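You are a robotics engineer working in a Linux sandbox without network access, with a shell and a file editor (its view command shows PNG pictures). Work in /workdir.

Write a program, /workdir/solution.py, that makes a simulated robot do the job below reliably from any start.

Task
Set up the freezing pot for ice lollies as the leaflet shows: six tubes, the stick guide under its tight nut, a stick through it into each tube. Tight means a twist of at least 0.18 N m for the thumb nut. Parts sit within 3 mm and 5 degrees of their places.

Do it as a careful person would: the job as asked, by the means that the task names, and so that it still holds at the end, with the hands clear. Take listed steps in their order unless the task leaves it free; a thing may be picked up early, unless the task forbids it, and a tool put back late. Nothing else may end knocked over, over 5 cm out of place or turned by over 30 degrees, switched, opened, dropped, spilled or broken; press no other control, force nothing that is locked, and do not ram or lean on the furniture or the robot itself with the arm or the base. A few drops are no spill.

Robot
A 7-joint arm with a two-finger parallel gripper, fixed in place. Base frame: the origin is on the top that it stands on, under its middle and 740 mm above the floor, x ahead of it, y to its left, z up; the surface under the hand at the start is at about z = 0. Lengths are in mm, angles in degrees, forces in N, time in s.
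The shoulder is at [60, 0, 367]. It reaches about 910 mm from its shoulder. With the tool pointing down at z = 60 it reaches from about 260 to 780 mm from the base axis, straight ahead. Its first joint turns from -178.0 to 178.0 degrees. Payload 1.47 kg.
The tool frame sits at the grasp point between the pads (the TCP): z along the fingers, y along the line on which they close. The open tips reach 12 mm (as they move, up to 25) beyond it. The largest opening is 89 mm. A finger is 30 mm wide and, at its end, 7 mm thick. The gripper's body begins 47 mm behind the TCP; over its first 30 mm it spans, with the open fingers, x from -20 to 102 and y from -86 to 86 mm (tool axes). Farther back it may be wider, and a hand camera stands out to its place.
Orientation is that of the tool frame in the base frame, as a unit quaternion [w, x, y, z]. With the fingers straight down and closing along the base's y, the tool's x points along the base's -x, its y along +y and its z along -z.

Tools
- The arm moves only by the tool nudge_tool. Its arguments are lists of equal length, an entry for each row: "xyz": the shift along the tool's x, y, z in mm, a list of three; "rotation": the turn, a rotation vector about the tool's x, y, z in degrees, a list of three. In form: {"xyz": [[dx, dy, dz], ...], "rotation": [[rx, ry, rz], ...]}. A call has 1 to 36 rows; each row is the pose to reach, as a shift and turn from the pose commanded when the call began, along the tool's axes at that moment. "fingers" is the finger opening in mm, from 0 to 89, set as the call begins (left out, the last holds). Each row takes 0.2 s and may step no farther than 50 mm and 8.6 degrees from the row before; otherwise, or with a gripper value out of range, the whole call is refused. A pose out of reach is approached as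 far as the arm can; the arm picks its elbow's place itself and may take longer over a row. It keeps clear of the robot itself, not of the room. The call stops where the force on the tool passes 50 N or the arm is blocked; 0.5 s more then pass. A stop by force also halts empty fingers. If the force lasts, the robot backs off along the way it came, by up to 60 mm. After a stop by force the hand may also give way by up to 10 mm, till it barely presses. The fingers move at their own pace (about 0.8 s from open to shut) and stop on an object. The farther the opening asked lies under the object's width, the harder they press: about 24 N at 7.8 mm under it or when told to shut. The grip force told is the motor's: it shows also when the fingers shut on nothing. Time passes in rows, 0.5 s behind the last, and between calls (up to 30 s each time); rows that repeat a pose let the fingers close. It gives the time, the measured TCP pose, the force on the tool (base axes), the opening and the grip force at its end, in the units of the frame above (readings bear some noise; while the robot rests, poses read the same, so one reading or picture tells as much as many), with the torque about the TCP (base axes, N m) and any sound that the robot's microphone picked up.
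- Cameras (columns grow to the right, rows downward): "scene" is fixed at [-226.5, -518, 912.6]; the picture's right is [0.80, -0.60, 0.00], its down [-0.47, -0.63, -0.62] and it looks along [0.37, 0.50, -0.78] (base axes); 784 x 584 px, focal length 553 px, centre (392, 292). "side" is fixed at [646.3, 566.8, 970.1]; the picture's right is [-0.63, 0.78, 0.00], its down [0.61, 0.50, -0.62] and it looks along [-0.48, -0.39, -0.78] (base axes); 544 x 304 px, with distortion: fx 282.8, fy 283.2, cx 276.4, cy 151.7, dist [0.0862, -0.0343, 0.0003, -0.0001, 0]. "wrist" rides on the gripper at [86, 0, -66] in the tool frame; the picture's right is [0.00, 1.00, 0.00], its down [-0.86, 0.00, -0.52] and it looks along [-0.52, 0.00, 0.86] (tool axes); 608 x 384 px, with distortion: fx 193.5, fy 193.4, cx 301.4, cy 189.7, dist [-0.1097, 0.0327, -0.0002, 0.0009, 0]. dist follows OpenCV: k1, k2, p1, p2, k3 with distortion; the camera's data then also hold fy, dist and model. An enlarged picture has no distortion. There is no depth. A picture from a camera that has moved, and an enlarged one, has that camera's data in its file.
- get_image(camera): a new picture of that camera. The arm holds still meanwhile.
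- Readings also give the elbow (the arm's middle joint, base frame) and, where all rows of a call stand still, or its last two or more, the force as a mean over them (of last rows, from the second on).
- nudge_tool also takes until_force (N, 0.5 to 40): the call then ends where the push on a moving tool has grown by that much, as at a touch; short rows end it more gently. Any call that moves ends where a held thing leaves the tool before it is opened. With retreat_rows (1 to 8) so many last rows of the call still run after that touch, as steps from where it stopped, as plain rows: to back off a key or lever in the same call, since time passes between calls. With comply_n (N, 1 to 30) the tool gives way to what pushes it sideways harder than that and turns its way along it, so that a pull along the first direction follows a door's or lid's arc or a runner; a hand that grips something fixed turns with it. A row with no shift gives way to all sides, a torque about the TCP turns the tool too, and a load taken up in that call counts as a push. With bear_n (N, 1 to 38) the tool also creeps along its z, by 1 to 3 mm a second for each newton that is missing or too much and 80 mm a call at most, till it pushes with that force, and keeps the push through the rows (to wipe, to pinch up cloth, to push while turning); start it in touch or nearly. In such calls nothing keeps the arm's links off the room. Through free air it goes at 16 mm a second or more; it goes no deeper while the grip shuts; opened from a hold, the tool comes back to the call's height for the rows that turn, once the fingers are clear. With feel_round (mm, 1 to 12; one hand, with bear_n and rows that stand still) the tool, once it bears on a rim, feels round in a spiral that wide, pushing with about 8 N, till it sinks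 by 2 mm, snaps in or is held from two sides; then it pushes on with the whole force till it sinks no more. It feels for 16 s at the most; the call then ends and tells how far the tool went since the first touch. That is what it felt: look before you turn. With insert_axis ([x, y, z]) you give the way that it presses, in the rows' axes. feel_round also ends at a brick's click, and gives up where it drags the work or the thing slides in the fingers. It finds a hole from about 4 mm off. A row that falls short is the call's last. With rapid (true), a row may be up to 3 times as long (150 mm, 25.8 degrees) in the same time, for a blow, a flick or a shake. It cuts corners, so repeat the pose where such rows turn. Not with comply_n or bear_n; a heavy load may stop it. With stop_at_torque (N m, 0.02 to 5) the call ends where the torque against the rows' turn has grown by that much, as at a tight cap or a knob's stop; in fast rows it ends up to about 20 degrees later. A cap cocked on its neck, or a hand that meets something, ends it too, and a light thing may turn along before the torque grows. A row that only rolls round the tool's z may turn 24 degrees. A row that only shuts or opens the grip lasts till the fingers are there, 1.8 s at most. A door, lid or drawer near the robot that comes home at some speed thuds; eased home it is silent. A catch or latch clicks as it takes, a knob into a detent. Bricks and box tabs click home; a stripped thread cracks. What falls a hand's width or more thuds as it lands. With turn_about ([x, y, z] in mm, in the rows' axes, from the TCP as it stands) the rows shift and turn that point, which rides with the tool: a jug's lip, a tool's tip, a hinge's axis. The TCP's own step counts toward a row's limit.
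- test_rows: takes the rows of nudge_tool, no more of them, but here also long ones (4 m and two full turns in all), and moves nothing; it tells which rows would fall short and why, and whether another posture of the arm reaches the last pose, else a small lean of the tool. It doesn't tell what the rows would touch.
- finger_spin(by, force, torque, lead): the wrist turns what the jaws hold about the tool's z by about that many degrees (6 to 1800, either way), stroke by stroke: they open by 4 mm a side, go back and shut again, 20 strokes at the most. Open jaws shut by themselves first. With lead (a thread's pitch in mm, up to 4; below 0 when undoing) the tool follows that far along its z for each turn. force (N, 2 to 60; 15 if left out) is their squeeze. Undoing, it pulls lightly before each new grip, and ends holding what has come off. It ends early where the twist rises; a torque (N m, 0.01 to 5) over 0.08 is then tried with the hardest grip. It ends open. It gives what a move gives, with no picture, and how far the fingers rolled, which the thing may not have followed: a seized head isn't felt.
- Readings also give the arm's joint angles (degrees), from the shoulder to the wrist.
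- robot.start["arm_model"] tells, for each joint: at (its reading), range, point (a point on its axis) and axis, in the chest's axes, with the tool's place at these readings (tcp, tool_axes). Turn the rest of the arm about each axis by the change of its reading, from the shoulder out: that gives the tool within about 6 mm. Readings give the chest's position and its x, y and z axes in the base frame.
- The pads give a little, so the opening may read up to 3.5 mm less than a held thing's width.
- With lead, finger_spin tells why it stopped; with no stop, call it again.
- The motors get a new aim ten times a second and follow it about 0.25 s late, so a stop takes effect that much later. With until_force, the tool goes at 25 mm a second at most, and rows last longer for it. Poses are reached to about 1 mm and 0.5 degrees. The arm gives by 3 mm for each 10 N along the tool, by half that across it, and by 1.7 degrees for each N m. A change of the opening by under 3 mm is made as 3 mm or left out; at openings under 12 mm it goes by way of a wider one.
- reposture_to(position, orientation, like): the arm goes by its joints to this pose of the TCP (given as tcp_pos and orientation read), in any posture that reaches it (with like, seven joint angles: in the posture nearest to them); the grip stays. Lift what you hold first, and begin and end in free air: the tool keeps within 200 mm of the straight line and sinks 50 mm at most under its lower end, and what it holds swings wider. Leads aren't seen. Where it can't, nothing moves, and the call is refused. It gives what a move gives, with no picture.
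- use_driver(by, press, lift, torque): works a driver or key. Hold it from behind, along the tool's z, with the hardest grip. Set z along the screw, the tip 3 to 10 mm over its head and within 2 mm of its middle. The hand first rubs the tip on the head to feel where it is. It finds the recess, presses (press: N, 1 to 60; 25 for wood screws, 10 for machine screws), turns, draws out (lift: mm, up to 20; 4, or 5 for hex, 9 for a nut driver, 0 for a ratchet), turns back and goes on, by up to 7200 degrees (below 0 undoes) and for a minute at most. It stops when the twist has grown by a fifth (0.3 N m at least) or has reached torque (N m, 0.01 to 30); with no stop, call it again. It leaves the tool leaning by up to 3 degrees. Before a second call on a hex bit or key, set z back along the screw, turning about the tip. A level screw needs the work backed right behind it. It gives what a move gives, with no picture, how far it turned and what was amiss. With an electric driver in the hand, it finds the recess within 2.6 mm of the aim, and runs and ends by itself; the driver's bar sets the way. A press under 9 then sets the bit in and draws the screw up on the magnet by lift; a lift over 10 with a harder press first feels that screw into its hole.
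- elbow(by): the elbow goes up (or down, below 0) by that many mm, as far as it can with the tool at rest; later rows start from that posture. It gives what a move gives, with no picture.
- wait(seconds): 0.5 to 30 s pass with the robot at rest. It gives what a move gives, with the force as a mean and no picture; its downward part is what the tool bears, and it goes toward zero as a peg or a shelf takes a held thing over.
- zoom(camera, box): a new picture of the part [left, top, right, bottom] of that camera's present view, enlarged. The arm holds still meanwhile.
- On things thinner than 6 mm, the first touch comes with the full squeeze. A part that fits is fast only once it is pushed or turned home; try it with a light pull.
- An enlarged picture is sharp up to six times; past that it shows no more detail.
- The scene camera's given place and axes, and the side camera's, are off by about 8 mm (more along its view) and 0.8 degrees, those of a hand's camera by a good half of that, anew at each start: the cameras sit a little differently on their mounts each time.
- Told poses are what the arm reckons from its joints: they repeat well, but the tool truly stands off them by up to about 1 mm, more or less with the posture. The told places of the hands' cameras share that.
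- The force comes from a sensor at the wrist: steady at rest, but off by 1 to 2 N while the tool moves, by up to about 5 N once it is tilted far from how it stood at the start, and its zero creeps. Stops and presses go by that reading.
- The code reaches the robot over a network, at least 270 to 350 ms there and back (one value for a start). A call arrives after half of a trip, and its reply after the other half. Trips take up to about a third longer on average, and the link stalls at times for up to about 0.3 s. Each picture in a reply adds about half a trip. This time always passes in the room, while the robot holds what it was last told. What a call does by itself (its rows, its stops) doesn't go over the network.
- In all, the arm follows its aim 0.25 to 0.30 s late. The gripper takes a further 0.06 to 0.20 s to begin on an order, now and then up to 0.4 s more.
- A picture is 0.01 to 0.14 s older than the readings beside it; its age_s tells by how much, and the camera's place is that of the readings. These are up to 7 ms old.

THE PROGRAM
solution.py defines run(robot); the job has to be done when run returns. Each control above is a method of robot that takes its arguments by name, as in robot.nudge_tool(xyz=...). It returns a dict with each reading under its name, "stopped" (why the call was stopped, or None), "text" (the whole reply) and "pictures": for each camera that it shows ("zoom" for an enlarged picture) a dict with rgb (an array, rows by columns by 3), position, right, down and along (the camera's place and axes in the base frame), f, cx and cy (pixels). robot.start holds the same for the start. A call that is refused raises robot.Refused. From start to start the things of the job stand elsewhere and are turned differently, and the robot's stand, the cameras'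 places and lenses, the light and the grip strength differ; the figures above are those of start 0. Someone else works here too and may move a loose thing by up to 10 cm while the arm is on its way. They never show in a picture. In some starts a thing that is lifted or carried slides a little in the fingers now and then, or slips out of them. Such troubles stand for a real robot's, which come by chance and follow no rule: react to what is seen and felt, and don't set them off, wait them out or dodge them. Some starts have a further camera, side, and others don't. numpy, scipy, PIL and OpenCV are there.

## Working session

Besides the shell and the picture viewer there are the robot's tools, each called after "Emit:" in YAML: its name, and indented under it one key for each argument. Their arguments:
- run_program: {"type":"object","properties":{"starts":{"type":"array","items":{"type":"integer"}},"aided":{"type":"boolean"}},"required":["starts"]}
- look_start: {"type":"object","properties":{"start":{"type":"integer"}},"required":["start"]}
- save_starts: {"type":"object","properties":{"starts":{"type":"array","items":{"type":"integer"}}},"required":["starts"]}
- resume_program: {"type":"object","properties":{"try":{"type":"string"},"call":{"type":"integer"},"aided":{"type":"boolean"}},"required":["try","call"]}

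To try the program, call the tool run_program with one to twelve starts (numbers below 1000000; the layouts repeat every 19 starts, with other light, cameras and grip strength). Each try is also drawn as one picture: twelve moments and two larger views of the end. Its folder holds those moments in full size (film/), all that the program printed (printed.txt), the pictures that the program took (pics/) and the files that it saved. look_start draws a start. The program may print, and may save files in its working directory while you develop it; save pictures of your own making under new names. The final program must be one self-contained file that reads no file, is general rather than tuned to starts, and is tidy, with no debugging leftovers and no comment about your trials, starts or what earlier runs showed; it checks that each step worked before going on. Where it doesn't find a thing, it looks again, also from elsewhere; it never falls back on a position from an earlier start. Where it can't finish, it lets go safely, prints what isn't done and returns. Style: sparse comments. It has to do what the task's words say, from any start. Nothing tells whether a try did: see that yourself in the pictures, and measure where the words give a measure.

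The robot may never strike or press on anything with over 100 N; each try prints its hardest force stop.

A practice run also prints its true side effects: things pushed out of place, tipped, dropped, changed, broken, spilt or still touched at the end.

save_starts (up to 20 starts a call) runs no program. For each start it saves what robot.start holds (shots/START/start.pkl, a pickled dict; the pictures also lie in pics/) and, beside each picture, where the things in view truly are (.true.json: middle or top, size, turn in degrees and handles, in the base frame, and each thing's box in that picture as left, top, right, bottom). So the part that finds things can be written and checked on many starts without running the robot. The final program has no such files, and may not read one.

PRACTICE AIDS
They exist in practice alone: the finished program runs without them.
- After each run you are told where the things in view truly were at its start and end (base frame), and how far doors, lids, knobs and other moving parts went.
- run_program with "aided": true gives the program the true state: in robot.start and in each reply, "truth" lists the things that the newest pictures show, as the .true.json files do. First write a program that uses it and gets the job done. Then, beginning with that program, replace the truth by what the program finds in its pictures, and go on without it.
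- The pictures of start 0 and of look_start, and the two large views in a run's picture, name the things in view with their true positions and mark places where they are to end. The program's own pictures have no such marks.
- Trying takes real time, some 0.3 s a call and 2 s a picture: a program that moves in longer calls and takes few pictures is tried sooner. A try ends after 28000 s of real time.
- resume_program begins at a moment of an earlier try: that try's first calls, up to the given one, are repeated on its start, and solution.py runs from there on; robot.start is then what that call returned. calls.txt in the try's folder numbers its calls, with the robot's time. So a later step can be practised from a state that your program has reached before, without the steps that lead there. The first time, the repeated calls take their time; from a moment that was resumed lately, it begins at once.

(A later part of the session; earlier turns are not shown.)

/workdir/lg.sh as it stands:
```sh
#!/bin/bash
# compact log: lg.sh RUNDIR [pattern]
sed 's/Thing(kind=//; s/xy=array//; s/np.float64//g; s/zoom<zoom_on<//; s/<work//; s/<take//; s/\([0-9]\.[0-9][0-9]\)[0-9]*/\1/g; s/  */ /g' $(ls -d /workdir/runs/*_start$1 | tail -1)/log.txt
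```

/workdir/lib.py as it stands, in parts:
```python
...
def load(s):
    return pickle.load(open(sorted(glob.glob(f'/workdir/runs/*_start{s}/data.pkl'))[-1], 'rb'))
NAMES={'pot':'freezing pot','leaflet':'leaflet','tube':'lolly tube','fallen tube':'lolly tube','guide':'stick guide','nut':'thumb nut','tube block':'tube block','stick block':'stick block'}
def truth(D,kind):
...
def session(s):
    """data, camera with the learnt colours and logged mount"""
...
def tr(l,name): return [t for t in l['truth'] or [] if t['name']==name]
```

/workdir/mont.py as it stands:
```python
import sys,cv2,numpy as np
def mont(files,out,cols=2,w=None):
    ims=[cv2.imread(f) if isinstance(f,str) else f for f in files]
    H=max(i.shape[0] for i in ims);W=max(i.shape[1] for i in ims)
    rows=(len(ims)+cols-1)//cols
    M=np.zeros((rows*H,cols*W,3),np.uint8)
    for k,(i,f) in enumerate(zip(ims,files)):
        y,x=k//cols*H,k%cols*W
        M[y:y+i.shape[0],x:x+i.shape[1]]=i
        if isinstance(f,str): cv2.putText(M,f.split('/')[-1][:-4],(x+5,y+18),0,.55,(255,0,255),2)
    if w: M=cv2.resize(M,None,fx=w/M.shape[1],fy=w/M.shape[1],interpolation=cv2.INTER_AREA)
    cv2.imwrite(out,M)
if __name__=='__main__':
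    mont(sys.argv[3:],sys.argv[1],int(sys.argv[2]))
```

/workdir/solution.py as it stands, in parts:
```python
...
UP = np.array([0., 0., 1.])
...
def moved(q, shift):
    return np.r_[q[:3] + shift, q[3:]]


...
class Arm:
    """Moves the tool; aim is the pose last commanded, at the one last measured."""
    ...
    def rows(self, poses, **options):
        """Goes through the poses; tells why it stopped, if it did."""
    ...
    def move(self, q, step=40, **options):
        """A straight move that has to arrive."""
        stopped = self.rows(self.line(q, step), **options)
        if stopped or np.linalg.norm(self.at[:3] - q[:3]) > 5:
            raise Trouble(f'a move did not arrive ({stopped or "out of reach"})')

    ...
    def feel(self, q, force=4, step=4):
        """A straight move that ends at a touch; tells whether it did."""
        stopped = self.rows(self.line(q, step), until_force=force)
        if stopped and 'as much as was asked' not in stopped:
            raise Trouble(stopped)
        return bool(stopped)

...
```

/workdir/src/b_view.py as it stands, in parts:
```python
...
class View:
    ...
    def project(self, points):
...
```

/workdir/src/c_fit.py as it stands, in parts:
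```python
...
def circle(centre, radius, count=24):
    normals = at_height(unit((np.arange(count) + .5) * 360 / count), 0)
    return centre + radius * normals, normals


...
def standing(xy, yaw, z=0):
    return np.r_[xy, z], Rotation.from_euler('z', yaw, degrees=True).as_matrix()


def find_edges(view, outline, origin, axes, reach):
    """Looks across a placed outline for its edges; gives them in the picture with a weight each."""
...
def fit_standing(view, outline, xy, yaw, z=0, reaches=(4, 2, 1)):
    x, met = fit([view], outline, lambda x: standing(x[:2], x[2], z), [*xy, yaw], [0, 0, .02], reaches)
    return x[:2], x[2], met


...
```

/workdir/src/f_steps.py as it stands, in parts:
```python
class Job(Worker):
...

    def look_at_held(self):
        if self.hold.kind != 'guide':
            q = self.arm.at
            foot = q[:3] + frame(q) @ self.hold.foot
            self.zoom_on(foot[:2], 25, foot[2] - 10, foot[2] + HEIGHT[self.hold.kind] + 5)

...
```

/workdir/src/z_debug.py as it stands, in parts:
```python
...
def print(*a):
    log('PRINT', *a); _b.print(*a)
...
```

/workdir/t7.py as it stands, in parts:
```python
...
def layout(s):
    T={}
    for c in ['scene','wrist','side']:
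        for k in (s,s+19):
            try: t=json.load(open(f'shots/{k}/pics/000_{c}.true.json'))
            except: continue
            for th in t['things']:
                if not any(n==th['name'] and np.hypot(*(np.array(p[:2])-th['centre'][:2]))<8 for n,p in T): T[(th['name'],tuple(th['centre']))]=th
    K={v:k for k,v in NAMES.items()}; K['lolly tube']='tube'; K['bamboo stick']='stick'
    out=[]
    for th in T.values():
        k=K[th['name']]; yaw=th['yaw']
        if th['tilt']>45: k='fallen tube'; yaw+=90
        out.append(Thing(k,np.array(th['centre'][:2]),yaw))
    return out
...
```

View /tmp/a.png

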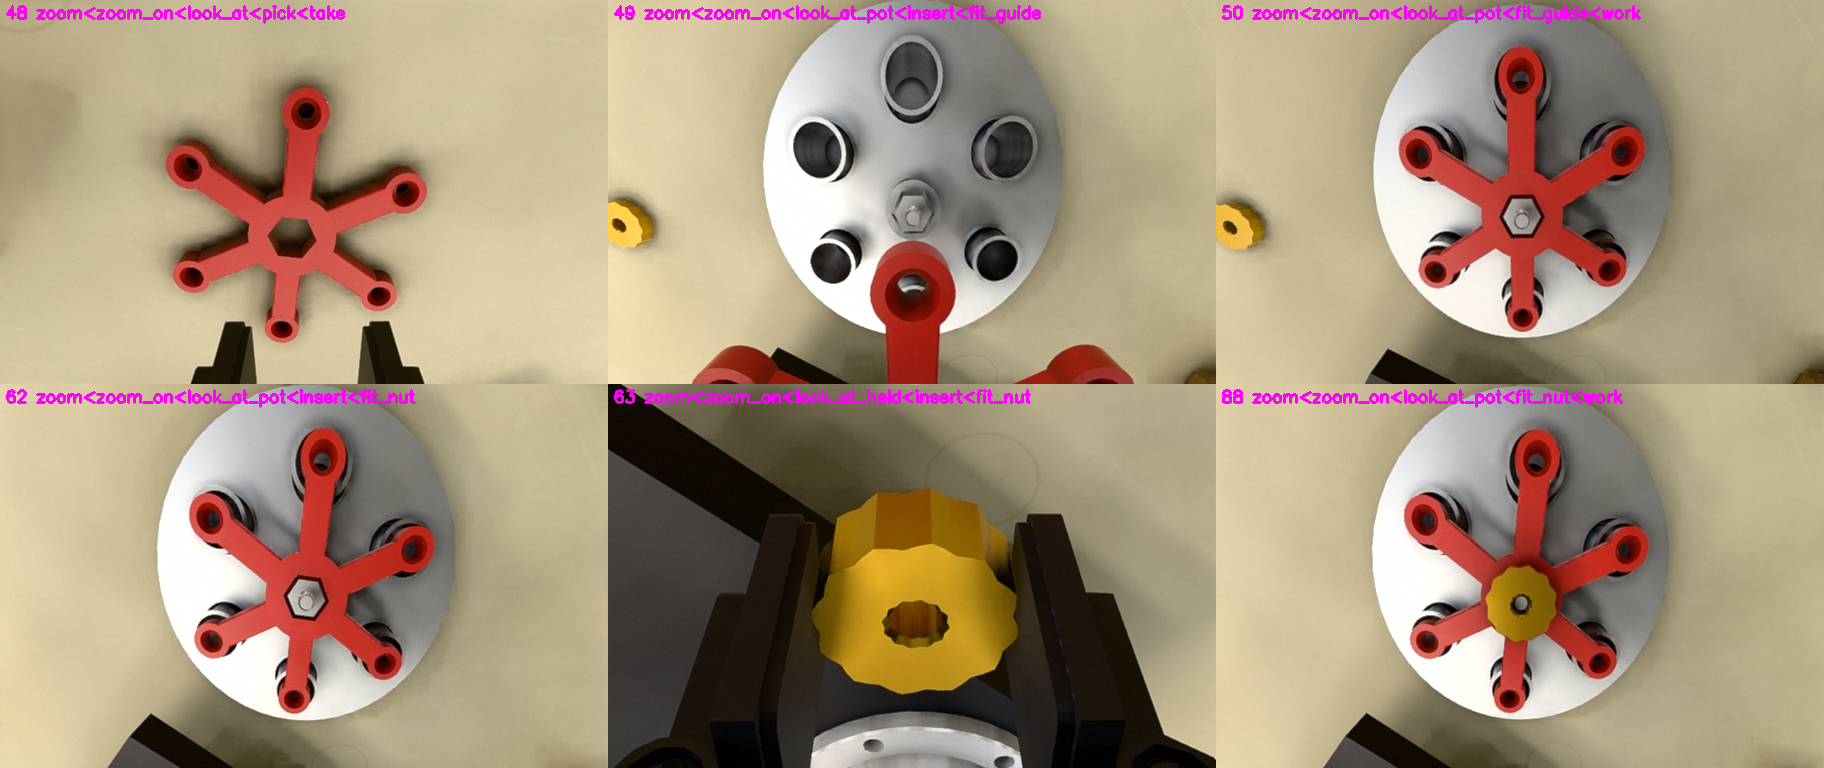

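```bash
cd /workdir && cat > t13.py <<'E'
from lib import *
import sys
for f in sorted(glob.glob('runs/01[4-9]_*/data.pkl')+glob.glob('runs/0[2-9]*/data.pkl')):
    if len(sys.argv)>1 and f.split('/')[1]<sys.argv[1]: continue
    D=pickle.load(open(f,'rb')); out=[]
    for i,l in enumerate(D['log']):
        if ('look_at_held' in l['tag'] or 'look_at_pot<insert' in l['tag']) and l['truth']:
            R=Rotation.from_quat(np.roll(l['ori'],-1)).as_matrix()
            c=[(t,(np.array(t['centre'])-l['tcp'])@R) for t in l['truth'] if t['name'] in('lolly tube','thumb nut','stick guide','bamboo stick')]
            c=[(t,d) for t,d in c if np.linalg.norm(d)<75 and t['centre'][2]>125]
            for t,d in c[:1]:
                s=f"{i}:{t['name'].split()[1]}{np.round(d).astype(int).tolist()}t{t['tilt']:.0f}".replace(' ','')
                if not out or out[-1].split(':')[1]!=s.split(':')[1]: out.append(s)
    print(f.split('/')[1],' '.join(out))
E
python t13.py; cat runs/016_start78/printed.txt; ./lg.sh 78 | grep -E "^mount|PRINT|^insert|^tight" | cut -c1-200;  ./lg.sh 72 | sed -n '470,600p' | grep -v "turn<\|grip<tight\|move<tight" | cut -c1-200 | tail -32
```

```text
014_start56 15:tube[2,0,45]t0 16:tube[2,0,44]t0 19:tube[1,0,43]t0 20:tube[2,0,43]t0 23:tube[2,-1,42]t0 27:tube[2,0,43]t0 31:tube[0,-1,44]t0 35:tube[1,-1,43]t0 39:guide[1,0,14]t0
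015_start53 15:tube[1,-1,44]t0 16:tube[2,0,44]t0 19:tube[0,0,45]t0 23:tube[1,-1,44]t1 28:tube[0,-1,44]t1 31:tube[1,-1,43]t1 35:tube[2,-1,44]t0 40:guide[0,0,14]t0
015_start57 15:tube[-6,0,46]t1 19:tube[1,0,44]t0
015_start59 15:tube[0,-1,44]t0 19:tube[0,-1,45]t0 23:tube[1,0,43]t0 24:tube[0,1,43]t0 27:tube[0,0,45]t0 31:tube[0,1,43]t1
016_start51 25:tube[1,0,44]t1 26:tube[1,0,44]t0 29:tube[0,0,44]t0 33:tube[1,0,44]t1 34:tube[1,1,44]t1 37:tube[0,-1,43]t0 41:tube[2,0,43]t0 42:tube[3,0,43]t0 45:tube[1,0,44]t0 49:guide[0,0,14]t0
016_start72 15:tube[2,-1,44]t1 19:tube[1,0,44]t0 33:tube[1,-1,44]t0 36:tube[0,-1,44]t0 40:tube[1,0,43]t1 44:tube[2,-1,44]t1 49:guide[1,0,13]t0 62:nut[2,0,20]t0 64:nut[2,-1,20]t0 66:nut[2,0,20]t1 68:nut[2,0,20]t2 82:nut[1,0,20]t0 84:nut[2,0,20]t0 86:nut[2,0,20]t1 91:stick[0,0,60]t0 95:stick[1,0,59]t0 97:stick[1,0,59]t1 99:stick[0,-1,59]t1 103:stick[1,0,61]t0 105:stick[2,-1,60]t1
016_start76 15:tube[1,1,44]t0 19:tube[-5,1,46]t1 23:tube[1,0,43]t1 24:tube[1,0,44]t1 27:tube[0,0,44]t0 31:tube[1,0,44]t0 32:tube[0,-1,44]t0 40:tube[1,0,44]t0 44:guide[0,0,14]t0
016_start78 54:tube[1,0,45]t0 55:tube[0,0,45]t0 58:tube[2,1,45]t0 59:tube[2,1,44]t0 62:tube[1,0,44]t0 66:tube[2,1,44]t1 70:tube[2,0,44]t1 79:tube[2,0,43]t0 80:tube[3,0,43]t0 83:guide[0,1,13]t0 87:nut[1,1,20]t0 89:nut[2,1,21]t0 91:nut[3,1,21]t0 96:stick[1,-1,60]t0 97:stick[2,0,59]t0 100:stick[2,1,60]t0 104:stick[-8,1,60]t0 112:stick[-9,1,61]t0 116:stick[-19,0,60]t0
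Trouble: the views of the pot do not agree
Trouble: the views of the pot do not agree
Trouble: the views of the pot do not agree
mount [ 2.27 -3.33 -11.75 0.46 0.57 0.07] 0.84
PRINT Trouble: the views of the pot do not agree
mount [ 2.73 -3.76 -11.97 0.39 0.45 0.12] 0.84
PRINT Trouble: the views of the pot do not agree
mount [ 4.29 -6.29 -13.06 -0.11 0.11 0.24] 0.87
PRINT Trouble: the views of the pot do not agree
mount [ 2.72 -4.15 -12.17 0.31 0.39 0.31] 0.88
insert tube 0 0 [ 568.28 -214.19] 8.1
insert tube 1 0 [ 512.78 -207.77] 8.6
insert tube 2 0 [ 479.04 -253.06] 7.6
insert tube 3 0 [ 501.82 -304.57] 11.6
insert tube 4 0 [ 557.54 -310.36] 8.5
insert tube 5 0 [ 590.54 -265.57] 24.7
insert guide None 0 [ 535. -259.25] 84.9
insert nut None 0 [ 535.03 -258.27] 109.7
insert nut None 1.5 [ 536.5 -259.1] 111.2
insert nut None -1.5 [ 534.05 -257.67] 105.0
tight 0.32
insert stick 0 0 [ 568.07 -213.8 ] 11.2
insert stick 1 0 [ 512.73 -207.61] 11.6
insert stick 2 0 [ 479.1 -252.2] 11.1
insert stick 3 0 [ 501.5 -303.45] 10.9
insert stick 4 0 [ 556.93 -309.69] 11.0
insert stick 5 0 [ 590.6 -264.63] 11.5
#493 939s swing<travel<insert<fit_stick [317.5,214.6,269.6,41.1,0.2,-0.2] F[-0.6,-0.2,0.5] T-0.02 w5.9 [40,-22,0,149,0,53,-1] 
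#494 940s move<insert<fit_stick [316.6,214.8,252.1,41.1,0.2,-0.2] F[-0.2,0.0,0.5] T-0.01 w5.9 [40,-21,0,151,0,50,-1] 
#495 946s feel<insert<fit_stick [316.9,214.5,154.0,41.1,-0.0,0.3] F[-1.1,1.1,0.1] T-0.02 w5.9 [39,-5,1,156,0,29,-2] stopped in row 27: the force on the tool changed by as much 
insert stick 1 0 [317.12 214.01] 34.4
#496 948s move<insert<fit_stick [316.9,213.5,270.1,41.1,-0.0,0.0] F[-0.3,-0.1,0.2] T-0.02 w5.7 [38,-22,1,149,0,54,-2] 
#497 950s swing<travel<look_at_pot<insert<fit_stick [225.7,146.3,269.4,41.1,-0.0,-0.1] F[-0.4,-0.2,0.3] T-0.02 w5.7 [41,-52,1,167,0,65,0] 
#498 pic97 look_at_pot<insert<fit_stick [('g pot',[270,184,56],-86,0),(' tube',[224,153,46],77,0),('stick',[226,147,210],26,1)]
covered 'pot', ([270.59, 183.19]), yaw=(-26.62)) 0.73 True [1. 0. 0. 0. 0. 0.]
#499 pic98 look_at_held<insert<fit_stick [(' tube',[224,153,46],77,0),('stick',[226,147,210],26,1)]
#500 954s swing<travel<insert<fit_stick [318.4,215.5,269.6,41.1,0.1,-0.1] F[-0.5,0.0,0.3] T-0.02 w5.7 [40,-22,0,149,0,53,-1] 
#501 955s move<insert<fit_stick [318.2,215.5,251.8,41.1,-0.0,0.0] F[-0.3,-0.1,0.4] T-0.02 w5.7 [40,-20,0,150,0,50,-1] 
#502 961s feel<insert<fit_stick [318.7,215.4,161.4,41.1,0.1,0.2] F[-1.2,1.1,0.8] T-0.02 w5.7 [39,-6,1,156,0,30,-2] stopped in row 25: the force on the tool changed by as much 
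insert stick 1 1.5 [318.48 214.98] 41.8
#503 963s move<insert<fit_stick [317.7,215.2,270.4,41.1,-0.0,0.0] F[-0.3,0.2,0.1] T-0.03 w5.7 [39,-22,1,149,0,54,-2] 
#504 965s swing<travel<look_at_pot<insert<fit_stick [225.1,146.2,269.4,41.1,-0.0,-0.1] F[-0.4,-0.1,0.4] T-0.02 w5.7 [41,-52,1,167,1,65,0] 
#505 pic99 look_at_pot<insert<fit_stick [('g pot',[270,184,56],-86,0),(' tube',[224,153,46],77,0),('stick',[225,147,210],26,1)]
covered 'pot', ([270.59, 183.1 ]), yaw=(-26.63)) 0.72 True [1. 0. 0. 0. 0. 0.]
#506 pic100 look_at_held<insert<fit_stick [(' tube',[224,153,46],77,0),('stick',[225,147,210],26,1)]
#507 968s swing<travel<insert<fit_stick [315.9,213.5,269.6,41.1,0.1,-0.0] F[-0.5,0.0,0.5] T-0.02 w5.7 [40,-23,0,149,0,54,-1] 
#508 970s move<insert<fit_stick [316.2,213.2,252.0,41.1,-0.0,0.0] F[-0.4,-0.1,0.5] T-0.01 w5.7 [39,-21,0,151,0,50,-1] 
#509 977s feel<insert<fit_stick [315.5,213.6,138.9,41.1,0.0,0.1] F[-0.6,0.9,0.3] T-0.03 w5.7 [39,-2,1,157,0,25,-2] stopped in row 31: the force on the tool changed by as much 
insert stick 1 -1.5 [316.22 212.91] 19.3
#510 978s grip<let_go<fit_stick [315.9,213.2,139.7,41.1,0.0,0.1] F[-0.2,0.0,0.6] T-0.03 w18.9 [39,-2,1,157,0,26,-2] 
#511 980s move<let_go<fit_stick [316.2,212.7,200.3,41.1,0.1,-0.0] F[-0.2,-0.1,0.7] T-0.03 w18.9 [38,-14,1,155,1,39,-2] 
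#512 982s swing<travel<look_at_pot<fit_stick [226.1,146.2,220.2,41.1,0.3,0.0] F[-0.4,-0.2,0.7] T-0.01 w18.9 [41,-47,1,173,1,54,0] 
#513 pic101 look_at_pot<fit_stick [('g pot',[270,184,56],-86,0),(' tube',[224,153,46],77,0)]
covered 'pot', ([270.31, 183.03]), yaw=(-26.44)) 0.71 True [1. 1. 0. 0. 0. 0.]
#514 985s swing<travel<pick<fit_stick [324.5,4.9,229.8,0.5,-0.1,0.3] F[-0.5,0.0,0.6] T-0.02 w18.9 [1,-35,0,165,0,50,0] 
#515 987s swing<travel<pick<fit_stick [302.1,-198.3,228.0,-40.0,-0.1,0.1] F[-0.5,0.1,0.8] T-0.03 w18.9 [-38,-22,-1,156,0,46,1] 
#516 pic102 look_at<pick [('stick',[223,-240,68],-63,0),('stick',[263,-219,68],-63,0),('stick',[303,-199,68],-63,0),('block',[253,-200,19],-63,0)]
close 'stick block', ([ 252.1 , -198.91]), yaw=(117.10)) -> [ 251.64 -199.05] 116.9 0.94 0.98
slot [ 301.72 -198.33] 0.17
```

```bash
cd /workdir && ./lg.sh 72 | tail -14 | cut -c1-200; sed -n '270,274p' runs/016_start72/calls.txt | cut -c1-200; cat src/[a-y]_*.py src/z_debug.py > solution.py; cat >> solution.py <<'E'

def _run(robot):
    arm=Arm(robot); base=arm.at.copy(); base[:2]=268.2,184.0
    for off,kw in ((1.7,0),dict(bear_n=6,feel_round=3)),((0,2.5),dict(bear_n=6,feel_round=4)),((-2,-2),dict(bear_n=3,feel_round=4)),((3,-2),dict(bear_n=8,feel_round=5)),((1.7,0),dict(bear_n=3,comply_n=1)),((0,0),dict(bear_n=6,feel_round=3)),((7,0),dict(bear_n=6,feel_round=3)):
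        q=moved(base,[*off,0]); q[2]=150; arm.move(q,20); q=q.copy(); q[2]=125
        arm.feel(q,3.5,1.5); a=arm.at.copy(); t=arm.reply['time_s']
        try:
            st=arm.rows([arm.aim]*2,**kw)
        except robot.Refused as e:
            print('refused',e); continue
        print(off,kw,a[:3].round(1),arm.at.round(1),arm.reply['contact_force'],round(arm.reply['time_s']-t,1),st,[(k,v) for k,v in arm.reply.items() if k not in ('time_s', 'tcp_pos', 'orientation', 'contact_force', 'wrist_torque', 'opening', 'gripper_force', 'joint angles', 'elbow', 'chest position', 'chest axes', 'text', 'stopped', 'pictures', 'truth')])
        arm.aim=arm.at
        arm.move(moved(arm.aim,20*UP),10)
        r=robot.get_image(camera='wrist'); print('   ',[(t['centre'],t['yaw'],t['tilt']) for t in r['truth'] if t['name'] in('thumb nut','freezing pot')],arm.at.round(1))
E
```

```text
#541 1038s swing<travel<pick<fit_stick [286.0,37.2,221.5,10.9,0.3,0.3] F[-0.8,0.2,0.7] T-0.03 w18.9 [9,-45,0,172,0,53,-2] 
#542 1039s swing<travel<pick<fit_stick [278.3,-91.4,224.8,-19.5,0.1,0.4] F[-0.9,0.3,0.7] T-0.02 w18.9 [-22,-42,-1,170,0,52,-3] 
#543 1041s swing<travel<pick<fit_stick [201.7,-199.9,226.7,-50.3,-0.2,0.1] F[-0.4,0.2,0.4] T-0.03 w18.9 [-55,-40,0,168,1,52,-5] 
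#544 pic108 look_at<pick [('stick',[203,-200,68],-63,0),('stick',[223,-240,68],-63,0),('stick',[263,-219,68],-63,0),('block',[253,-200,19],-63,0)]
close 'stick block', ([ 251.64, -199.05]), yaw=(116.87)) -> [ 252.66 -199.01] 117.1 0.97 0.9
slot [ 262.67 -218.6 ] 0.0
slot [ 222.6 -239.07] 0.03
slot [ 202.58 -199.89] 0.22
#545 1043s move<pick<fit_stick [202.0,-199.7,226.8,-50.2,0.0,-0.1] F[-0.5,0.2,0.4] T-0.02 w18.9 [-55,-40,1,168,0,52,-5] 
#546 1045s move<pick<fit_stick [202.2,-199.3,175.0,-50.2,-0.1,-0.0] F[-0.7,0.4,0.4] T-0.02 w18.9 [-55,-30,0,172,0,38,-4] 
#547 1048s feel<pick<fit_stick [202.4,-200.5,127.9,-50.1,-0.1,-0.0] F[-0.5,0.1,0.6] T-0.03 w18.9 [-55,-16,0,174,0,22,-4] 
#548 1049s grip<pick<fit_stick [202.5,-200.5,128.0,-49.5,-0.0,0.0] F[-0.3,0.2,0.7] T-0.03 w5.9 [-55,-16,0,174,0,22,-5] 
#549 1052s move<pick<fit_stick [203.2,-200.6,227.9,-49.7,-0.0,0.0] F[-0.6,0.4,0.4] T-0.03 w5.9 [-54,-40,0,168,0,52,-4] 
PRINT Trouble: it found no way there; nothing moved
270 493.6 s zoom
271 495.3 s reposture_to
272 496.4 s nudge_tool
273 500.7 s nudge_tool
274 502.0 s nudge_tool
```

Emit:
resume_program:
  try: "016_start72"
  call: 272
  aided: true

```text
start 72: the program ran to its end; ended at 610 s after 35 calls; force stops 0; side effects: lolly nut is still touched; picture: runs/017_start72/film.png
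truly, at the start (base frame, mm): freezing pot middle [269.0, 185.0, 56.0], turned -86.0 degrees; lolly tube middle [305.0, 407.0, 38.0], turned 40.0 degrees; lolly tube middle [206.0, 374.0, 38.0], turned 174.0 degrees; lolly tube middle [260.0, 323.0, 38.0], turned -11.0 degrees; lolly tube middle [114.0, 443.0, 38.0], turned 115.0 degrees; lolly tube middle [412.0, 434.0, 38.0], turned 116.0 degrees; lolly tube middle [103.0, 637.0, 38.0], turned 145.0 degrees; stick guide middle [189.0, -33.0, 6.0], turned -88.0 degrees; bamboo stick middle [203.0, -201.0, 68.0], turned -63.0 degrees; bamboo stick middle [223.0, -240.0, 68.0], turned -63.0 degrees; bamboo stick middle [243.0, -180.0, 68.0], turned -63.0 degrees; bamboo stick middle [263.0, -219.0, 68.0], turned -63.0 degrees; bamboo stick middle [283.0, -160.0, 68.0], turned -63.0 degrees; bamboo stick middle [303.0, -199.0, 68.0], turned -63.0 degrees; thumb nut middle [133.0, 360.0, 7.0], turned 65.0 degrees; leaflet middle [587.0, 298.0, 133.0], turned -94.0 degrees
truly, at the end (base frame, mm): freezing pot middle [261.0, 178.0, 56.0], turned -84.0 degrees; lolly tube middle [311.0, 155.0, 46.0], turned -16.0 degrees; lolly tube middle [255.0, 233.0, 46.0], turned 167.0 degrees; lolly tube middle [306.0, 211.0, 46.0], turned -21.0 degrees; lolly tube middle [216.0, 145.0, 46.0], turned 79.0 degrees; lolly tube middle [209.0, 201.0, 46.0], turned 70.0 degrees; lolly tube middle [267.0, 122.0, 46.0], turned 127.0 degrees; stick guide middle [261.0, 178.0, 92.0], turned -24.0 degrees; bamboo stick middle [203.0, -201.0, 68.0], turned -63.0 degrees; bamboo stick middle [223.0, -240.0, 68.0], turned -63.0 degrees; bamboo stick middle [243.0, -180.0, 68.0], turned -63.0 degrees; bamboo stick middle [263.0, -219.0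, 68.0], turned -63.0 degrees; bamboo stick middle [283.0, -160.0, 68.0], turned -63.0 degrees; bamboo stick middle [303.0, -199.0, 68.0], turned -63.0 degrees; thumb nut middle [273.0, 185.0, 132.0], turned -7.0 degrees; leaflet middle [587.0, 298.0, 133.0], turned -94.0 degrees
nts allow a turn about the tool's z of", [200.0, -220.0]), ('the tool went since the first touch', [-3.0, -4.4, -6.7]), ('stopped in row 2', 'it sank and bears again, or is held from two sides; the commanded pose is now the measured one')]
    [([264.0, 181.0, 56.0], -84.0, 0), ([267.0, 183.0, 132.0], -4.0, 0)] [265.8 182.3 153.   41.   -0.2   0.1]
(-2, -2) {'bear_n': 3, 'feel_round': 4} [266.3 182.1 139.6] [263.5 180.6 132.9  41.5  -0.4   0. ] [0.2, 0.4, 1.0] 5.8 stopped in row 2: it sank and bears again, or is held from two sides; the commanded pose is now the measured one [('mean force', [-0.7, -0.79, 2.21]), ("joints allow a turn about the tool's z of", [200.0, -220.0]), ('the tool went since the first touch', [-3.0, -1.6, -6.6]), ('stopped in row 2', 'it sank and bears again, or is held from two sides; the commanded pose is now the measured one')]
    [([261.0, 178.0, 56.0], -84.0, 0), ([265.0, 182.0, 132.0], -4.0, 1)] [263.8 180.9 153.2  41.5  -0.4   0. ]
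(3, -2) {'bear_n': 8, 'feel_round': 5} [270.8 181.8 139.8] [262.3 178.6 136.6  41.5   0.    0.1] [-1.8, 0.8, 5.0] 17.5 None [('mean force', [0.75, 0.49, 7.6]), ("joints allow a turn about the tool's z of", [200.0, -220.0]), ('the tool went since the first touch', [-8.7, -3.1, -2.9])]
    [([261.0, 178.0, 56.0], -84.0, 0), ([264.0, 179.0, 135.0], -5.0, 15)] [262.8 177.8 154.9  41.4   0.1  -0. ]
(1.7, 0) {'bear_n': 3, 'comply_n': 1} [270.4 184.5 136.2] [270.3 184.8 136.2  41.5   0.2  -0.1] [1.7, -0.2, 2.8] 1.2 None [('mean force', [0.56, -0.23, 1.77]), ("joints allow a turn about the tool's z of", [210.0, -220.0])]
    [([261.0, 178.0, 56.0], -84.0, 0), ([271.0, 185.0, 135.0], -5.0, 15)] [269.6 184.1 154.8  41.5   0.1  -0. ]
(0, 0) {'bear_n': 6, 'feel_round': 3} [268.2 183.8 136.8] [266.1 184.4 137.   42.2   0.5   0. ] [3.7, -0.1, 7.1] 17.5 None [('mean force', [1.02, 0.62, 5.71]), ("joints allow a turn about the tool's z of", [200.0, -220.0]), ('the tool went since the first touch', [-2.8, 0.2, 0.2])]
    [([261.0, 178.0, 56.0], -84.0, 0), ([266.0, 185.0, 134.0], -5.0, 17)] [264.4 183.4 153.7  41.3   0.1   0.3]
(7, 0) {'bear_n': 6, 'feel_round': 3} [273.9 183.4 135.1] [272.4 184.6 134.3  41.4  -0.1   0.5] [-0.3, 0.8, 5.6] 17.5 None [('mean force', [1.44, 0.74, 5.65]), ("joints allow a turn about the tool's z of", [210.0, -220.0]), ('the tool went since the first touch', [-1.1, 1.4, -0.9])]
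    [([261.0, 178.0, 56.0], -84.0, 0), ([273.0, 185.0, 132.0], -7.0, 21)] [271.7 183.8 151.9  40.4  -0.3  -0. ]
```

```bash
cd /workdir; cut -c1-420 runs/017_start72/printed.txt | head -8; ./lg.sh 72 | cut -c1-200 | head -12; cat runs/017_start72/calls.txt | tail -3
```

```text
(1.7, 0) {'bear_n': 6, 'feel_round': 3} [270.1 184.4 137.8] [268.3 184.  131.7  41.3  -0.   -0.1] [-0.6, 0.0, 1.2] 4.4 stopped in row 2: it sank and bears again, or is held from two sides; the commanded pose is now the measured one [('mean force', [-2.05, -0.69, 4.81]), ("joints allow a turn about the tool's z of", [200.0, -220.0]), ('the tool went since the first touch', [-1.7, -0.4, -6.1]), ('stopped in row 2', 'it
    [([267.0, 183.0, 56.0], -84.0, 0), ([269.0, 185.0, 130.0], -4.0, 0)] [268.3 183.9 151.5  41.3  -0.   -0.1]
(0, 2.5) {'bear_n': 6, 'feel_round': 4} [268.8 186.7 139.5] [265.7 182.3 132.8  41.   -0.1   0.1] [0.3, 0.3, 0.8] 7.4 stopped in row 2: it sank and bears again, or is held from two sides; the commanded pose is now the measured one [('mean force', [-0.45, -0.79, 5.0]), ("joints allow a turn about the tool's z of", [200.0, -220.0]), ('the tool went since the first touch', [-3.0, -4.4, -6.7]), ('stopped in row 2', 'it s
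    [([264.0, 181.0, 56.0], -84.0, 0), ([267.0, 183.0, 132.0], -4.0, 0)] [265.8 182.3 153.   41.   -0.2   0.1]
(-2, -2) {'bear_n': 3, 'feel_round': 4} [266.3 182.1 139.6] [263.5 180.6 132.9  41.5  -0.4   0. ] [0.2, 0.4, 1.0] 5.8 stopped in row 2: it sank and bears again, or is held from two sides; the commanded pose is now the measured one [('mean force', [-0.7, -0.79, 2.21]), ("joints allow a turn about the tool's z of", [200.0, -220.0]), ('the tool went since the first touch', [-3.0, -1.6, -6.6]), ('stopped in row 2', 'it s
    [([261.0, 178.0, 56.0], -84.0, 0), ([265.0, 182.0, 132.0], -4.0, 1)] [263.8 180.9 153.2  41.5  -0.4   0. ]
(3, -2) {'bear_n': 8, 'feel_round': 5} [270.8 181.8 139.8] [262.3 178.6 136.6  41.5   0.    0.1] [-1.8, 0.8, 5.0] 17.5 None [('mean force', [0.75, 0.49, 7.6]), ("joints allow a turn about the tool's z of", [200.0, -220.0]), ('the tool went since the first touch', [-8.7, -3.1, -2.9])]
    [([261.0, 178.0, 56.0], -84.0, 0), ([264.0, 179.0, 135.0], -5.0, 15)] [262.8 177.8 154.9  41.4   0.1  -0. ]
#1 497s move [269.8,184.0,149.9,41.4,0.0,0.1] F[-0.2,-0.1,-0.2] T-0.01 w32.7 [42,-15,-1,167,0,28,0] 
#2 500s feel [270.1,184.4,137.8,41.4,0.0,0.1] F[-0.7,-0.4,0.3] T0.0 w32.7 [42,-12,-1,168,0,24,0] stopped in row 10: the force on the tool changed by as much 
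#3 505s _run_code [268.3,184.0,131.7,41.3,-0.0,-0.1] F[-0.6,0.0,1.2] T-0.04 w32.4 [42,-10,0,168,0,23,0] stopped in row 2: it sank and bears again,or is held from t [('the tool went since the first tou
PRINT (1.7, 0) {'bear_n': 6, 'feel_round': 3} [270.1 184.4 137.8] [268.3 184. 131.7 41.3 -0. -0.1] [-0.6, 0.0, 1.2] 4.4 stopped in row 2: it sank and bears again, or is held from two sides; the comman
#4 506s move [268.3,183.9,151.5,41.3,-0.0,-0.1] F[-0.2,0.0,-0.6] T-0.01 w32.1 [42,-16,0,168,0,28,0] 
#5 pic0 _run_code<_run_module_as_main 
PRINT [([267.0, 183.0, 56.0], -84.0, 0), ([269.0, 185.0, 130.0], -4.0, 0)] [268.3 183.9 151.5 41.3 -0. -0.1]
#6 508s move [268.2,186.6,150.0,41.3,-0.0,0.0] F[-0.2,-0.1,-0.3] T-0.01 w32.1 [42,-15,0,167,0,28,1] 
#7 511s feel [268.8,186.7,139.5,41.3,-0.0,0.0] F[-0.6,-0.2,0.6] T0.0 w32.1 [42,-12,0,167,0,25,0] stopped in row 10: the force on the tool changed by as much 
#8 518s _run_code [265.7,182.3,132.8,41.0,-0.1,0.1] F[0.3,0.3,0.8] T-0.02 w32.1 [41,-11,0,168,0,23,0] stopped in row 2: it sank and bears again,or is held from t [('the tool went since the first touch
PRINT (0, 2.5) {'bear_n': 6, 'feel_round': 4} [268.8 186.7 139.5] [265.7 182.3 132.8 41. -0.1 0.1] [0.3, 0.3, 0.8] 7.4 stopped in row 2: it sank and bears again, or is held from two sides; the command
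#9 519s move [265.8,182.3,153.0,41.0,-0.2,0.1] F[-0.3,-0.1,-0.6] T-0.01 w32.1 [41,-17,0,168,0,29,0] 
305 608.2 s nudge_tool
306 609.7 s nudge_tool
307 610.0 s get_image
```

```bash
cd /workdir && ./lg.sh 51 | grep -E "close 'nut|look_at<pick.*nut|PRINT" | cut -c1-150; python - <<'E'
from lib import *
D,cam=session(78)
idx=[i for i,l in enumerate(D['log']) if 'calibrate' in l['tag']][:5]
ims=[]
for i in idx:
    l=D['log'][i]; v=View(l['pic'],cam); t=tr(l,'freezing pot')[0]
    xy,yaw,met=fit_standing(v,pot_outline,np.array(t['centre'][:2]),t['yaw'])
    print(i,l['tcp'],t['centre'],xy,yaw,met,l['pic']['f'])
    im=l['pic']['rgb'][...,::-1].copy(); o,a=standing(xy,yaw)
    own,found,normals,w=find_edges(v,pot_outline,o,a,1)
    e=((v.project(o+own@a.T)-found)*normals).sum(1)
    for p,ww,ee in zip(v.project(o+own@a.T),w,e): cv2.circle(im,tuple(np.round(p).astype(int)),1,(0,255,0) if ww>0 and abs(ee)<.6 else (0,0,255),-1)
    ims.append(im)
D,cam=session(51)
for i,l in enumerate(D['log']):
    if 'look_at<pick' in l['tag'] and tr(l,'thumb nut') and i>50: ims.append(l['pic']['rgb'][...,::-1].copy()); print(i); break
mont(ims,'/tmp/a.png',3)
E
```

```text
PRINT Trouble: a move did not arrive (stopped in row 6: the held thing left the tool; the commanded pose is now the measured one)
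#156 pic40 look_at<pick [(' tube',[393,555,38],-163,0),('b nut',[378,630,7],-144,0)]
#216 pic51 look_at<pick [('b nut',[378,630,7],-144,0)]
close 'nut', ([376., 628.]), yaw=(0.0)) -> [378.38 630.4 ] 13.7 0.37 0.32
PRINT Trouble: the nut cannot be made out
#250 pic61 look_at<pick [('b nut',[378,630,7],-144,0)]
close 'nut', ([376., 625.]), yaw=(0.0)) -> [385.2 636.11] 12.7 0.37 0.17
PRINT Trouble: the nut cannot be made out
#284 pic71 look_at<pick [('b nut',[378,630,7],-144,0)]
close 'nut', ([376., 625.]), yaw=(0.0)) -> [384.94 635.79] 13.5 0.37 0.17
PRINT Trouble: the nut cannot be made out
8 [598.8, -180.6, 310.3] [536.0, -259.0, 56.0] [ 534.73 -259.59] -126.16948406083283 1.0 454.6
9 [530.5, -197.9, 189.8] [536.0, -259.0, 56.0] [ 535.99 -258.35] -126.1423117660614 1.0 319.6
10 [488.2, -229.0, 309.8] [536.0, -259.0, 56.0] [ 534.83 -259.26] -126.19886080095782 1.0 426.2
11 [456.8, -307.9, 190.3] [536.0, -259.0, 56.0] [ 535.19 -259.3 ] -126.15765219591947 0.9966101694915255 365.1
12 [519.4, -277.8, 310.6] [536.0, -259.0, 56.0] [ 535.05 -259.46] -126.19569893730227 1.0 437.0
51
```

View /tmp/a.png

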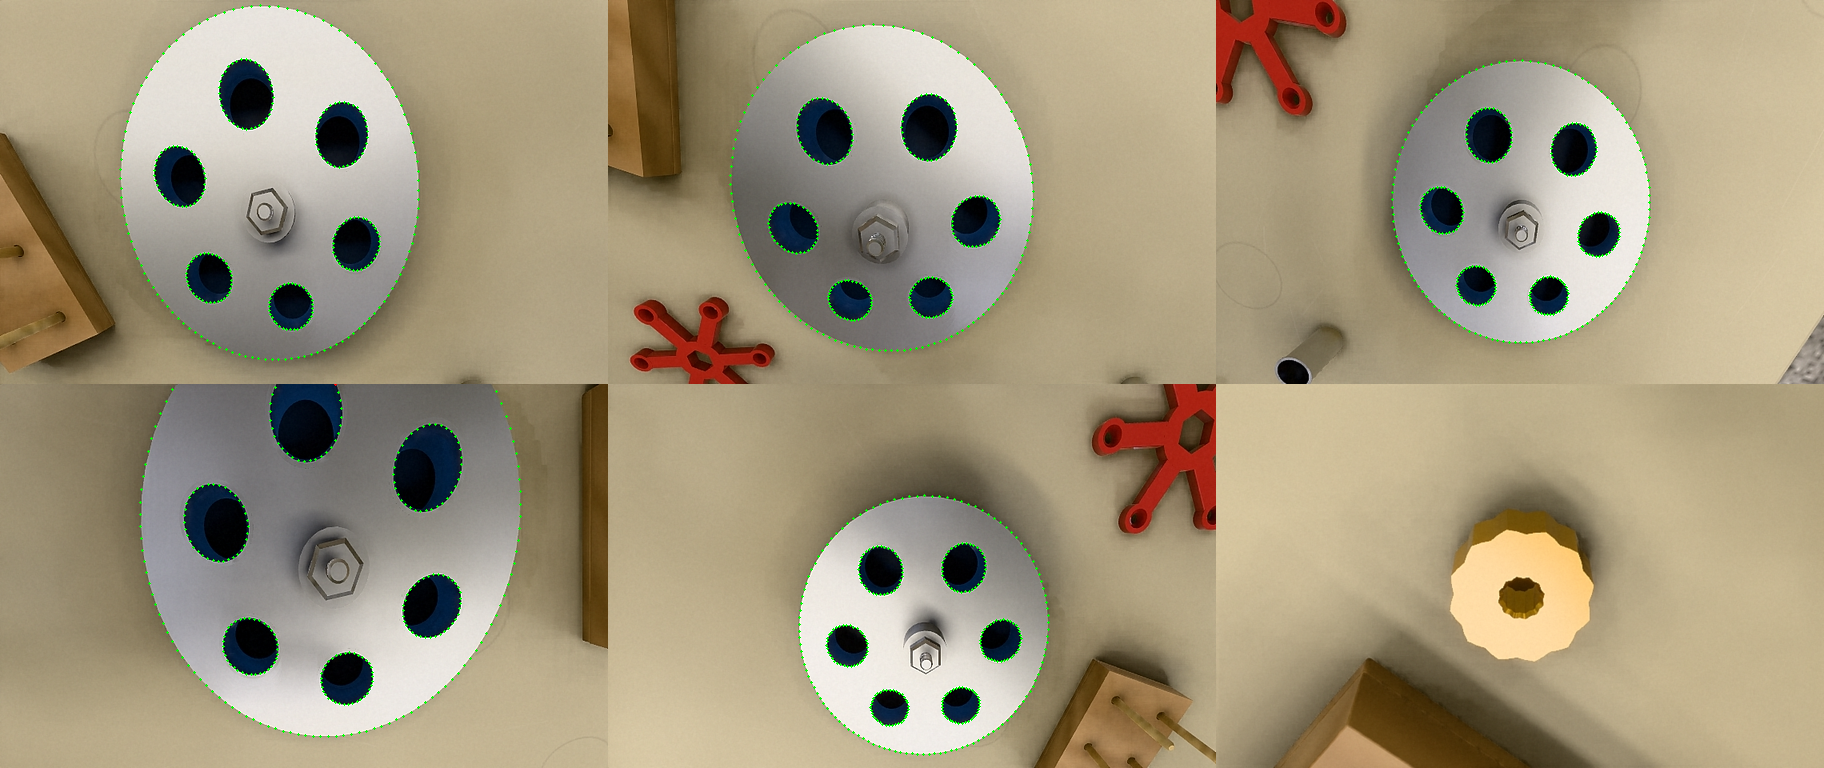

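```bash
cd /workdir && for s in 78 72; do f=runs/016_start$s/log.txt; grep -n "^tight" $f; n=$(grep -n "^tight" $f | cut -d: -f1); sed -n "$((n-16)),$((n+4))p" $f | sed 's/<work//; s/<tighten_nut//' | cut -c1-150; done; grep -h "covered" runs/016_start78/log.txt | sed -n '4,7p' | cut -c1-120
```

```text
498:tight 0.32
#433 797s turn [536.0,-258.0,126.7,-108.6,-0.0,-0.3] F[2.7,0.6,0.0] T0.02 w32.0 [-1,34,-29,110,24,42,64]  
#434 798s grip [534.9,-258.4,126.4,-108.7,0.1,-0.3] F[0.1,0.1,0.4] T-0.01 w46.5 [-1,34,-29,110,24,42,64]  
#435 799s move [535.0,-258.4,126.5,-108.6,0.1,-0.3] F[0.0,0.1,0.3] T-0.01 w46.5 [-1,34,-29,110,24,42,64]  
#436 802s turn [535.4,-258.2,126.8,51.6,0.0,-0.3] F[-0.1,0.3,0.3] T0.0 w46.5 [-30,30,2,112,-2,38,-79]  
#437 804s grip [535.5,-258.7,127.9,51.3,0.0,-0.3] F[-0.4,0.5,2.9] T-0.01 w32.9 [-30,30,2,112,-2,38,-79]  
#438 807s turn [534.8,-258.2,127.3,-30.4,0.2,0.2] F[1.7,1.5,1.6] T-0.1 w32.4 [-16,31,-14,112,11,39,-6] stopped in row 12: the torque grew by the amoun
#439 808s turn [534.8,-258.2,127.3,-31.0,0.1,0.1] F[-0.7,2.8,1.8] T0.11 w32.4 [-16,31,-14,112,11,39,-5]  
#440 809s turn [535.2,-258.4,127.3,-32.6,0.0,0.3] F[0.1,2.0,1.1] T0.06 w32.4 [-15,31,-14,112,12,39,-4]  
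#441 810s turn [535.1,-258.3,127.3,-34.1,0.4,-0.0] F[0.3,0.5,0.3] T0.05 w32.0 [-15,31,-14,112,12,38,-2]  
#442 811s turn [535.2,-258.3,127.3,-35.5,0.4,-0.0] F[0.3,0.1,0.4] T0.13 w32.0 [-15,31,-15,112,12,38,-1]  
#443 812s turn [535.2,-258.2,127.3,-36.9,0.4,0.0] F[0.2,-0.1,0.3] T0.13 w32.0 [-14,31,-15,112,12,38,0]  
#444 813s turn [535.2,-258.2,127.3,-38.1,0.5,0.0] F[0.0,0.0,0.5] T0.19 w32.0 [-14,31,-15,112,12,38,1]  
#445 814s turn [535.2,-258.2,127.3,-39.3,0.5,0.0] F[0.2,-0.1,0.4] T0.18 w32.0 [-14,31,-15,112,12,38,2]  
#446 815s turn [535.2,-258.2,127.2,-40.7,0.5,-0.1] F[0.3,0.1,0.4] T0.26 w32.0 [-14,31,-16,112,13,38,4]  
#447 816s turn [535.2,-258.2,127.2,-41.9,0.5,-0.0] F[0.2,-0.2,0.2] T0.32 w31.5 [-13,31,-16,112,13,38,5]  
#448 818s grip [535.3,-258.3,127.3,-42.7,0.3,0.1] F[0.1,0.1,0.3] T0.0 w46.5 [-13,31,-16,112,13,39,5]  
tight 0.32
#449 819s move [535.7,-258.3,197.3,-42.7,0.3,0.1] F[0.1,0.3,0.0] T0.0 w46.5 [-12,23,-18,110,10,48,8]  
#450 821s swing<travel<look_at_pot [493.6,-217.9,220.1,-42.8,0.1,0.1] F[0.4,0.5,0.5] T0.01 w46.5 [-26,11,0,123,0,46,16]  
#451 pic94 zoom<zoom_on<look_at_pot [('g pot',[535,-259,56],-126,0),(' tube',[513,-209,46],-137,0)]
covered Thing(kind='pot', xy=array([ 534.88, -258.55]), yaw=np.float64(53.367938515986296)) 0.73 True [0.   0.03 0.   0.   0.   0.  ]
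512:tight 0.29000000000000004
#439 849s move [270.2,183.7,127.5,-38.8,-0.3,-0.1] F[-0.6,-0.3,0.0] T-0.02 w46.4 [16,-10,28,167,13,22,71]  
#440 852s turn [269.4,184.0,126.7,121.6,0.1,0.1] F[-0.5,-0.2,0.1] T-0.02 w46.4 [37,-9,4,168,2,21,-82]  
#441 853s grip [269.7,184.0,127.0,121.3,0.1,0.1] F[-1.2,-0.5,0.4] T-0.02 w32.7 [37,-9,4,168,2,22,-82]  
#442 857s turn [269.9,184.8,126.8,25.0,-0.1,0.1] F[1.1,0.5,0.2] T-0.06 w32.4 [25,-9,19,167,8,22,10] stopped in row 15: the torque grew by the amount a
#443 858s turn [269.8,184.7,126.8,24.1,0.0,0.1] F[2.6,-0.5,0.0] T0.05 w32.4 [25,-9,19,168,8,21,11]  
#444 859s turn [269.7,184.4,126.7,22.3,0.1,0.1] F[2.2,-0.8,0.2] T0.0 w32.4 [24,-9,19,168,8,21,13]  
#445 860s turn [269.5,184.3,126.7,21.0,0.0,0.1] F[0.0,-0.4,0.3] T0.0 w32.1 [24,-9,19,168,9,22,14]  
#446 861s turn [269.6,184.3,126.7,19.9,0.0,0.1] F[0.0,-0.3,0.1] T0.07 w32.1 [24,-9,20,168,9,22,15]  
#447 862s turn [269.6,184.3,126.7,18.3,0.0,0.1] F[-0.4,-0.5,0.3] T0.05 w32.1 [24,-9,20,168,9,22,17]  
#448 864s turn [269.6,184.3,126.7,16.8,0.0,0.1] F[-0.4,-0.2,0.1] T0.11 w32.1 [24,-9,20,168,9,22,18]  
#449 865s turn [269.6,184.3,126.7,15.5,0.0,0.1] F[-0.5,-0.5,0.3] T0.13 w32.1 [24,-9,20,168,9,22,20]  
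#450 866s turn [269.6,184.4,126.7,14.1,0.0,0.1] F[-0.3,-0.6,0.4] T0.15 w32.1 [23,-9,20,168,9,22,21]  
#451 867s turn [269.7,184.4,126.7,13.0,0.0,0.1] F[-0.3,-0.6,0.0] T0.19 w32.1 [23,-9,21,168,9,22,22]  
#452 868s turn [269.7,184.4,126.7,11.8,-0.0,0.0] F[-0.4,-0.5,0.4] T0.24 w32.1 [23,-9,21,168,9,22,23]  
#453 869s turn [269.7,184.4,126.7,10.2,0.1,-0.0] F[-0.2,-0.9,0.1] T0.27 w31.6 [23,-9,21,168,9,22,25]  
#454 871s grip [269.7,184.4,126.6,9.6,0.1,-0.0] F[-0.5,-0.4,0.1] T-0.02 w46.4 [23,-9,21,168,9,22,25]  
tight 0.29000000000000004
#455 872s move [269.3,184.3,196.7,9.8,0.2,-0.0] F[-0.3,-0.2,0.0] T-0.02 w46.4 [25,-26,18,165,12,41,23]  
#456 874s swing<travel<look_at_pot [212.5,175.5,220.4,9.5,0.2,0.1] F[-0.5,0.1,0.2] T-0.02 w46.4 [48,-43,2,171,1,52,39]  
#457 pic89 zoom<zoom_on<look_at_pot [('g pot',[270,184,56],-86,0),(' tube',[223,153,46],77,0)]
covered Thing(kind='pot', xy=array([270.11, 183.17]), yaw=np.float64(-26.437859791379765)) 0.76 True [0. 0. 0. 0. 0. 0.]
covered Thing(kind='pot', xy=array([ 535.37, -258.39]), yaw=np.float64(53.52713785762597)) 0.74 False [0. 0. 0. 0. 0. 0.
covered Thing(kind='pot', xy=array([ 534.94, -258.56]), yaw=np.float64(53.55934439062968)) 0.7 True [0. 0. 0. 0. 0. 0.]
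covered Thing(kind='pot', xy=array([ 534.88, -258.55]), yaw=np.float64(53.367938515986296)) 0.73 True [0.   0.03 0.   0.
covered Thing(kind='pot', xy=array([ 534.64, -258.73]), yaw=np.float64(53.34459393200762)) 0.71 True [0. 0. 0. 0. 0. 0.]
```

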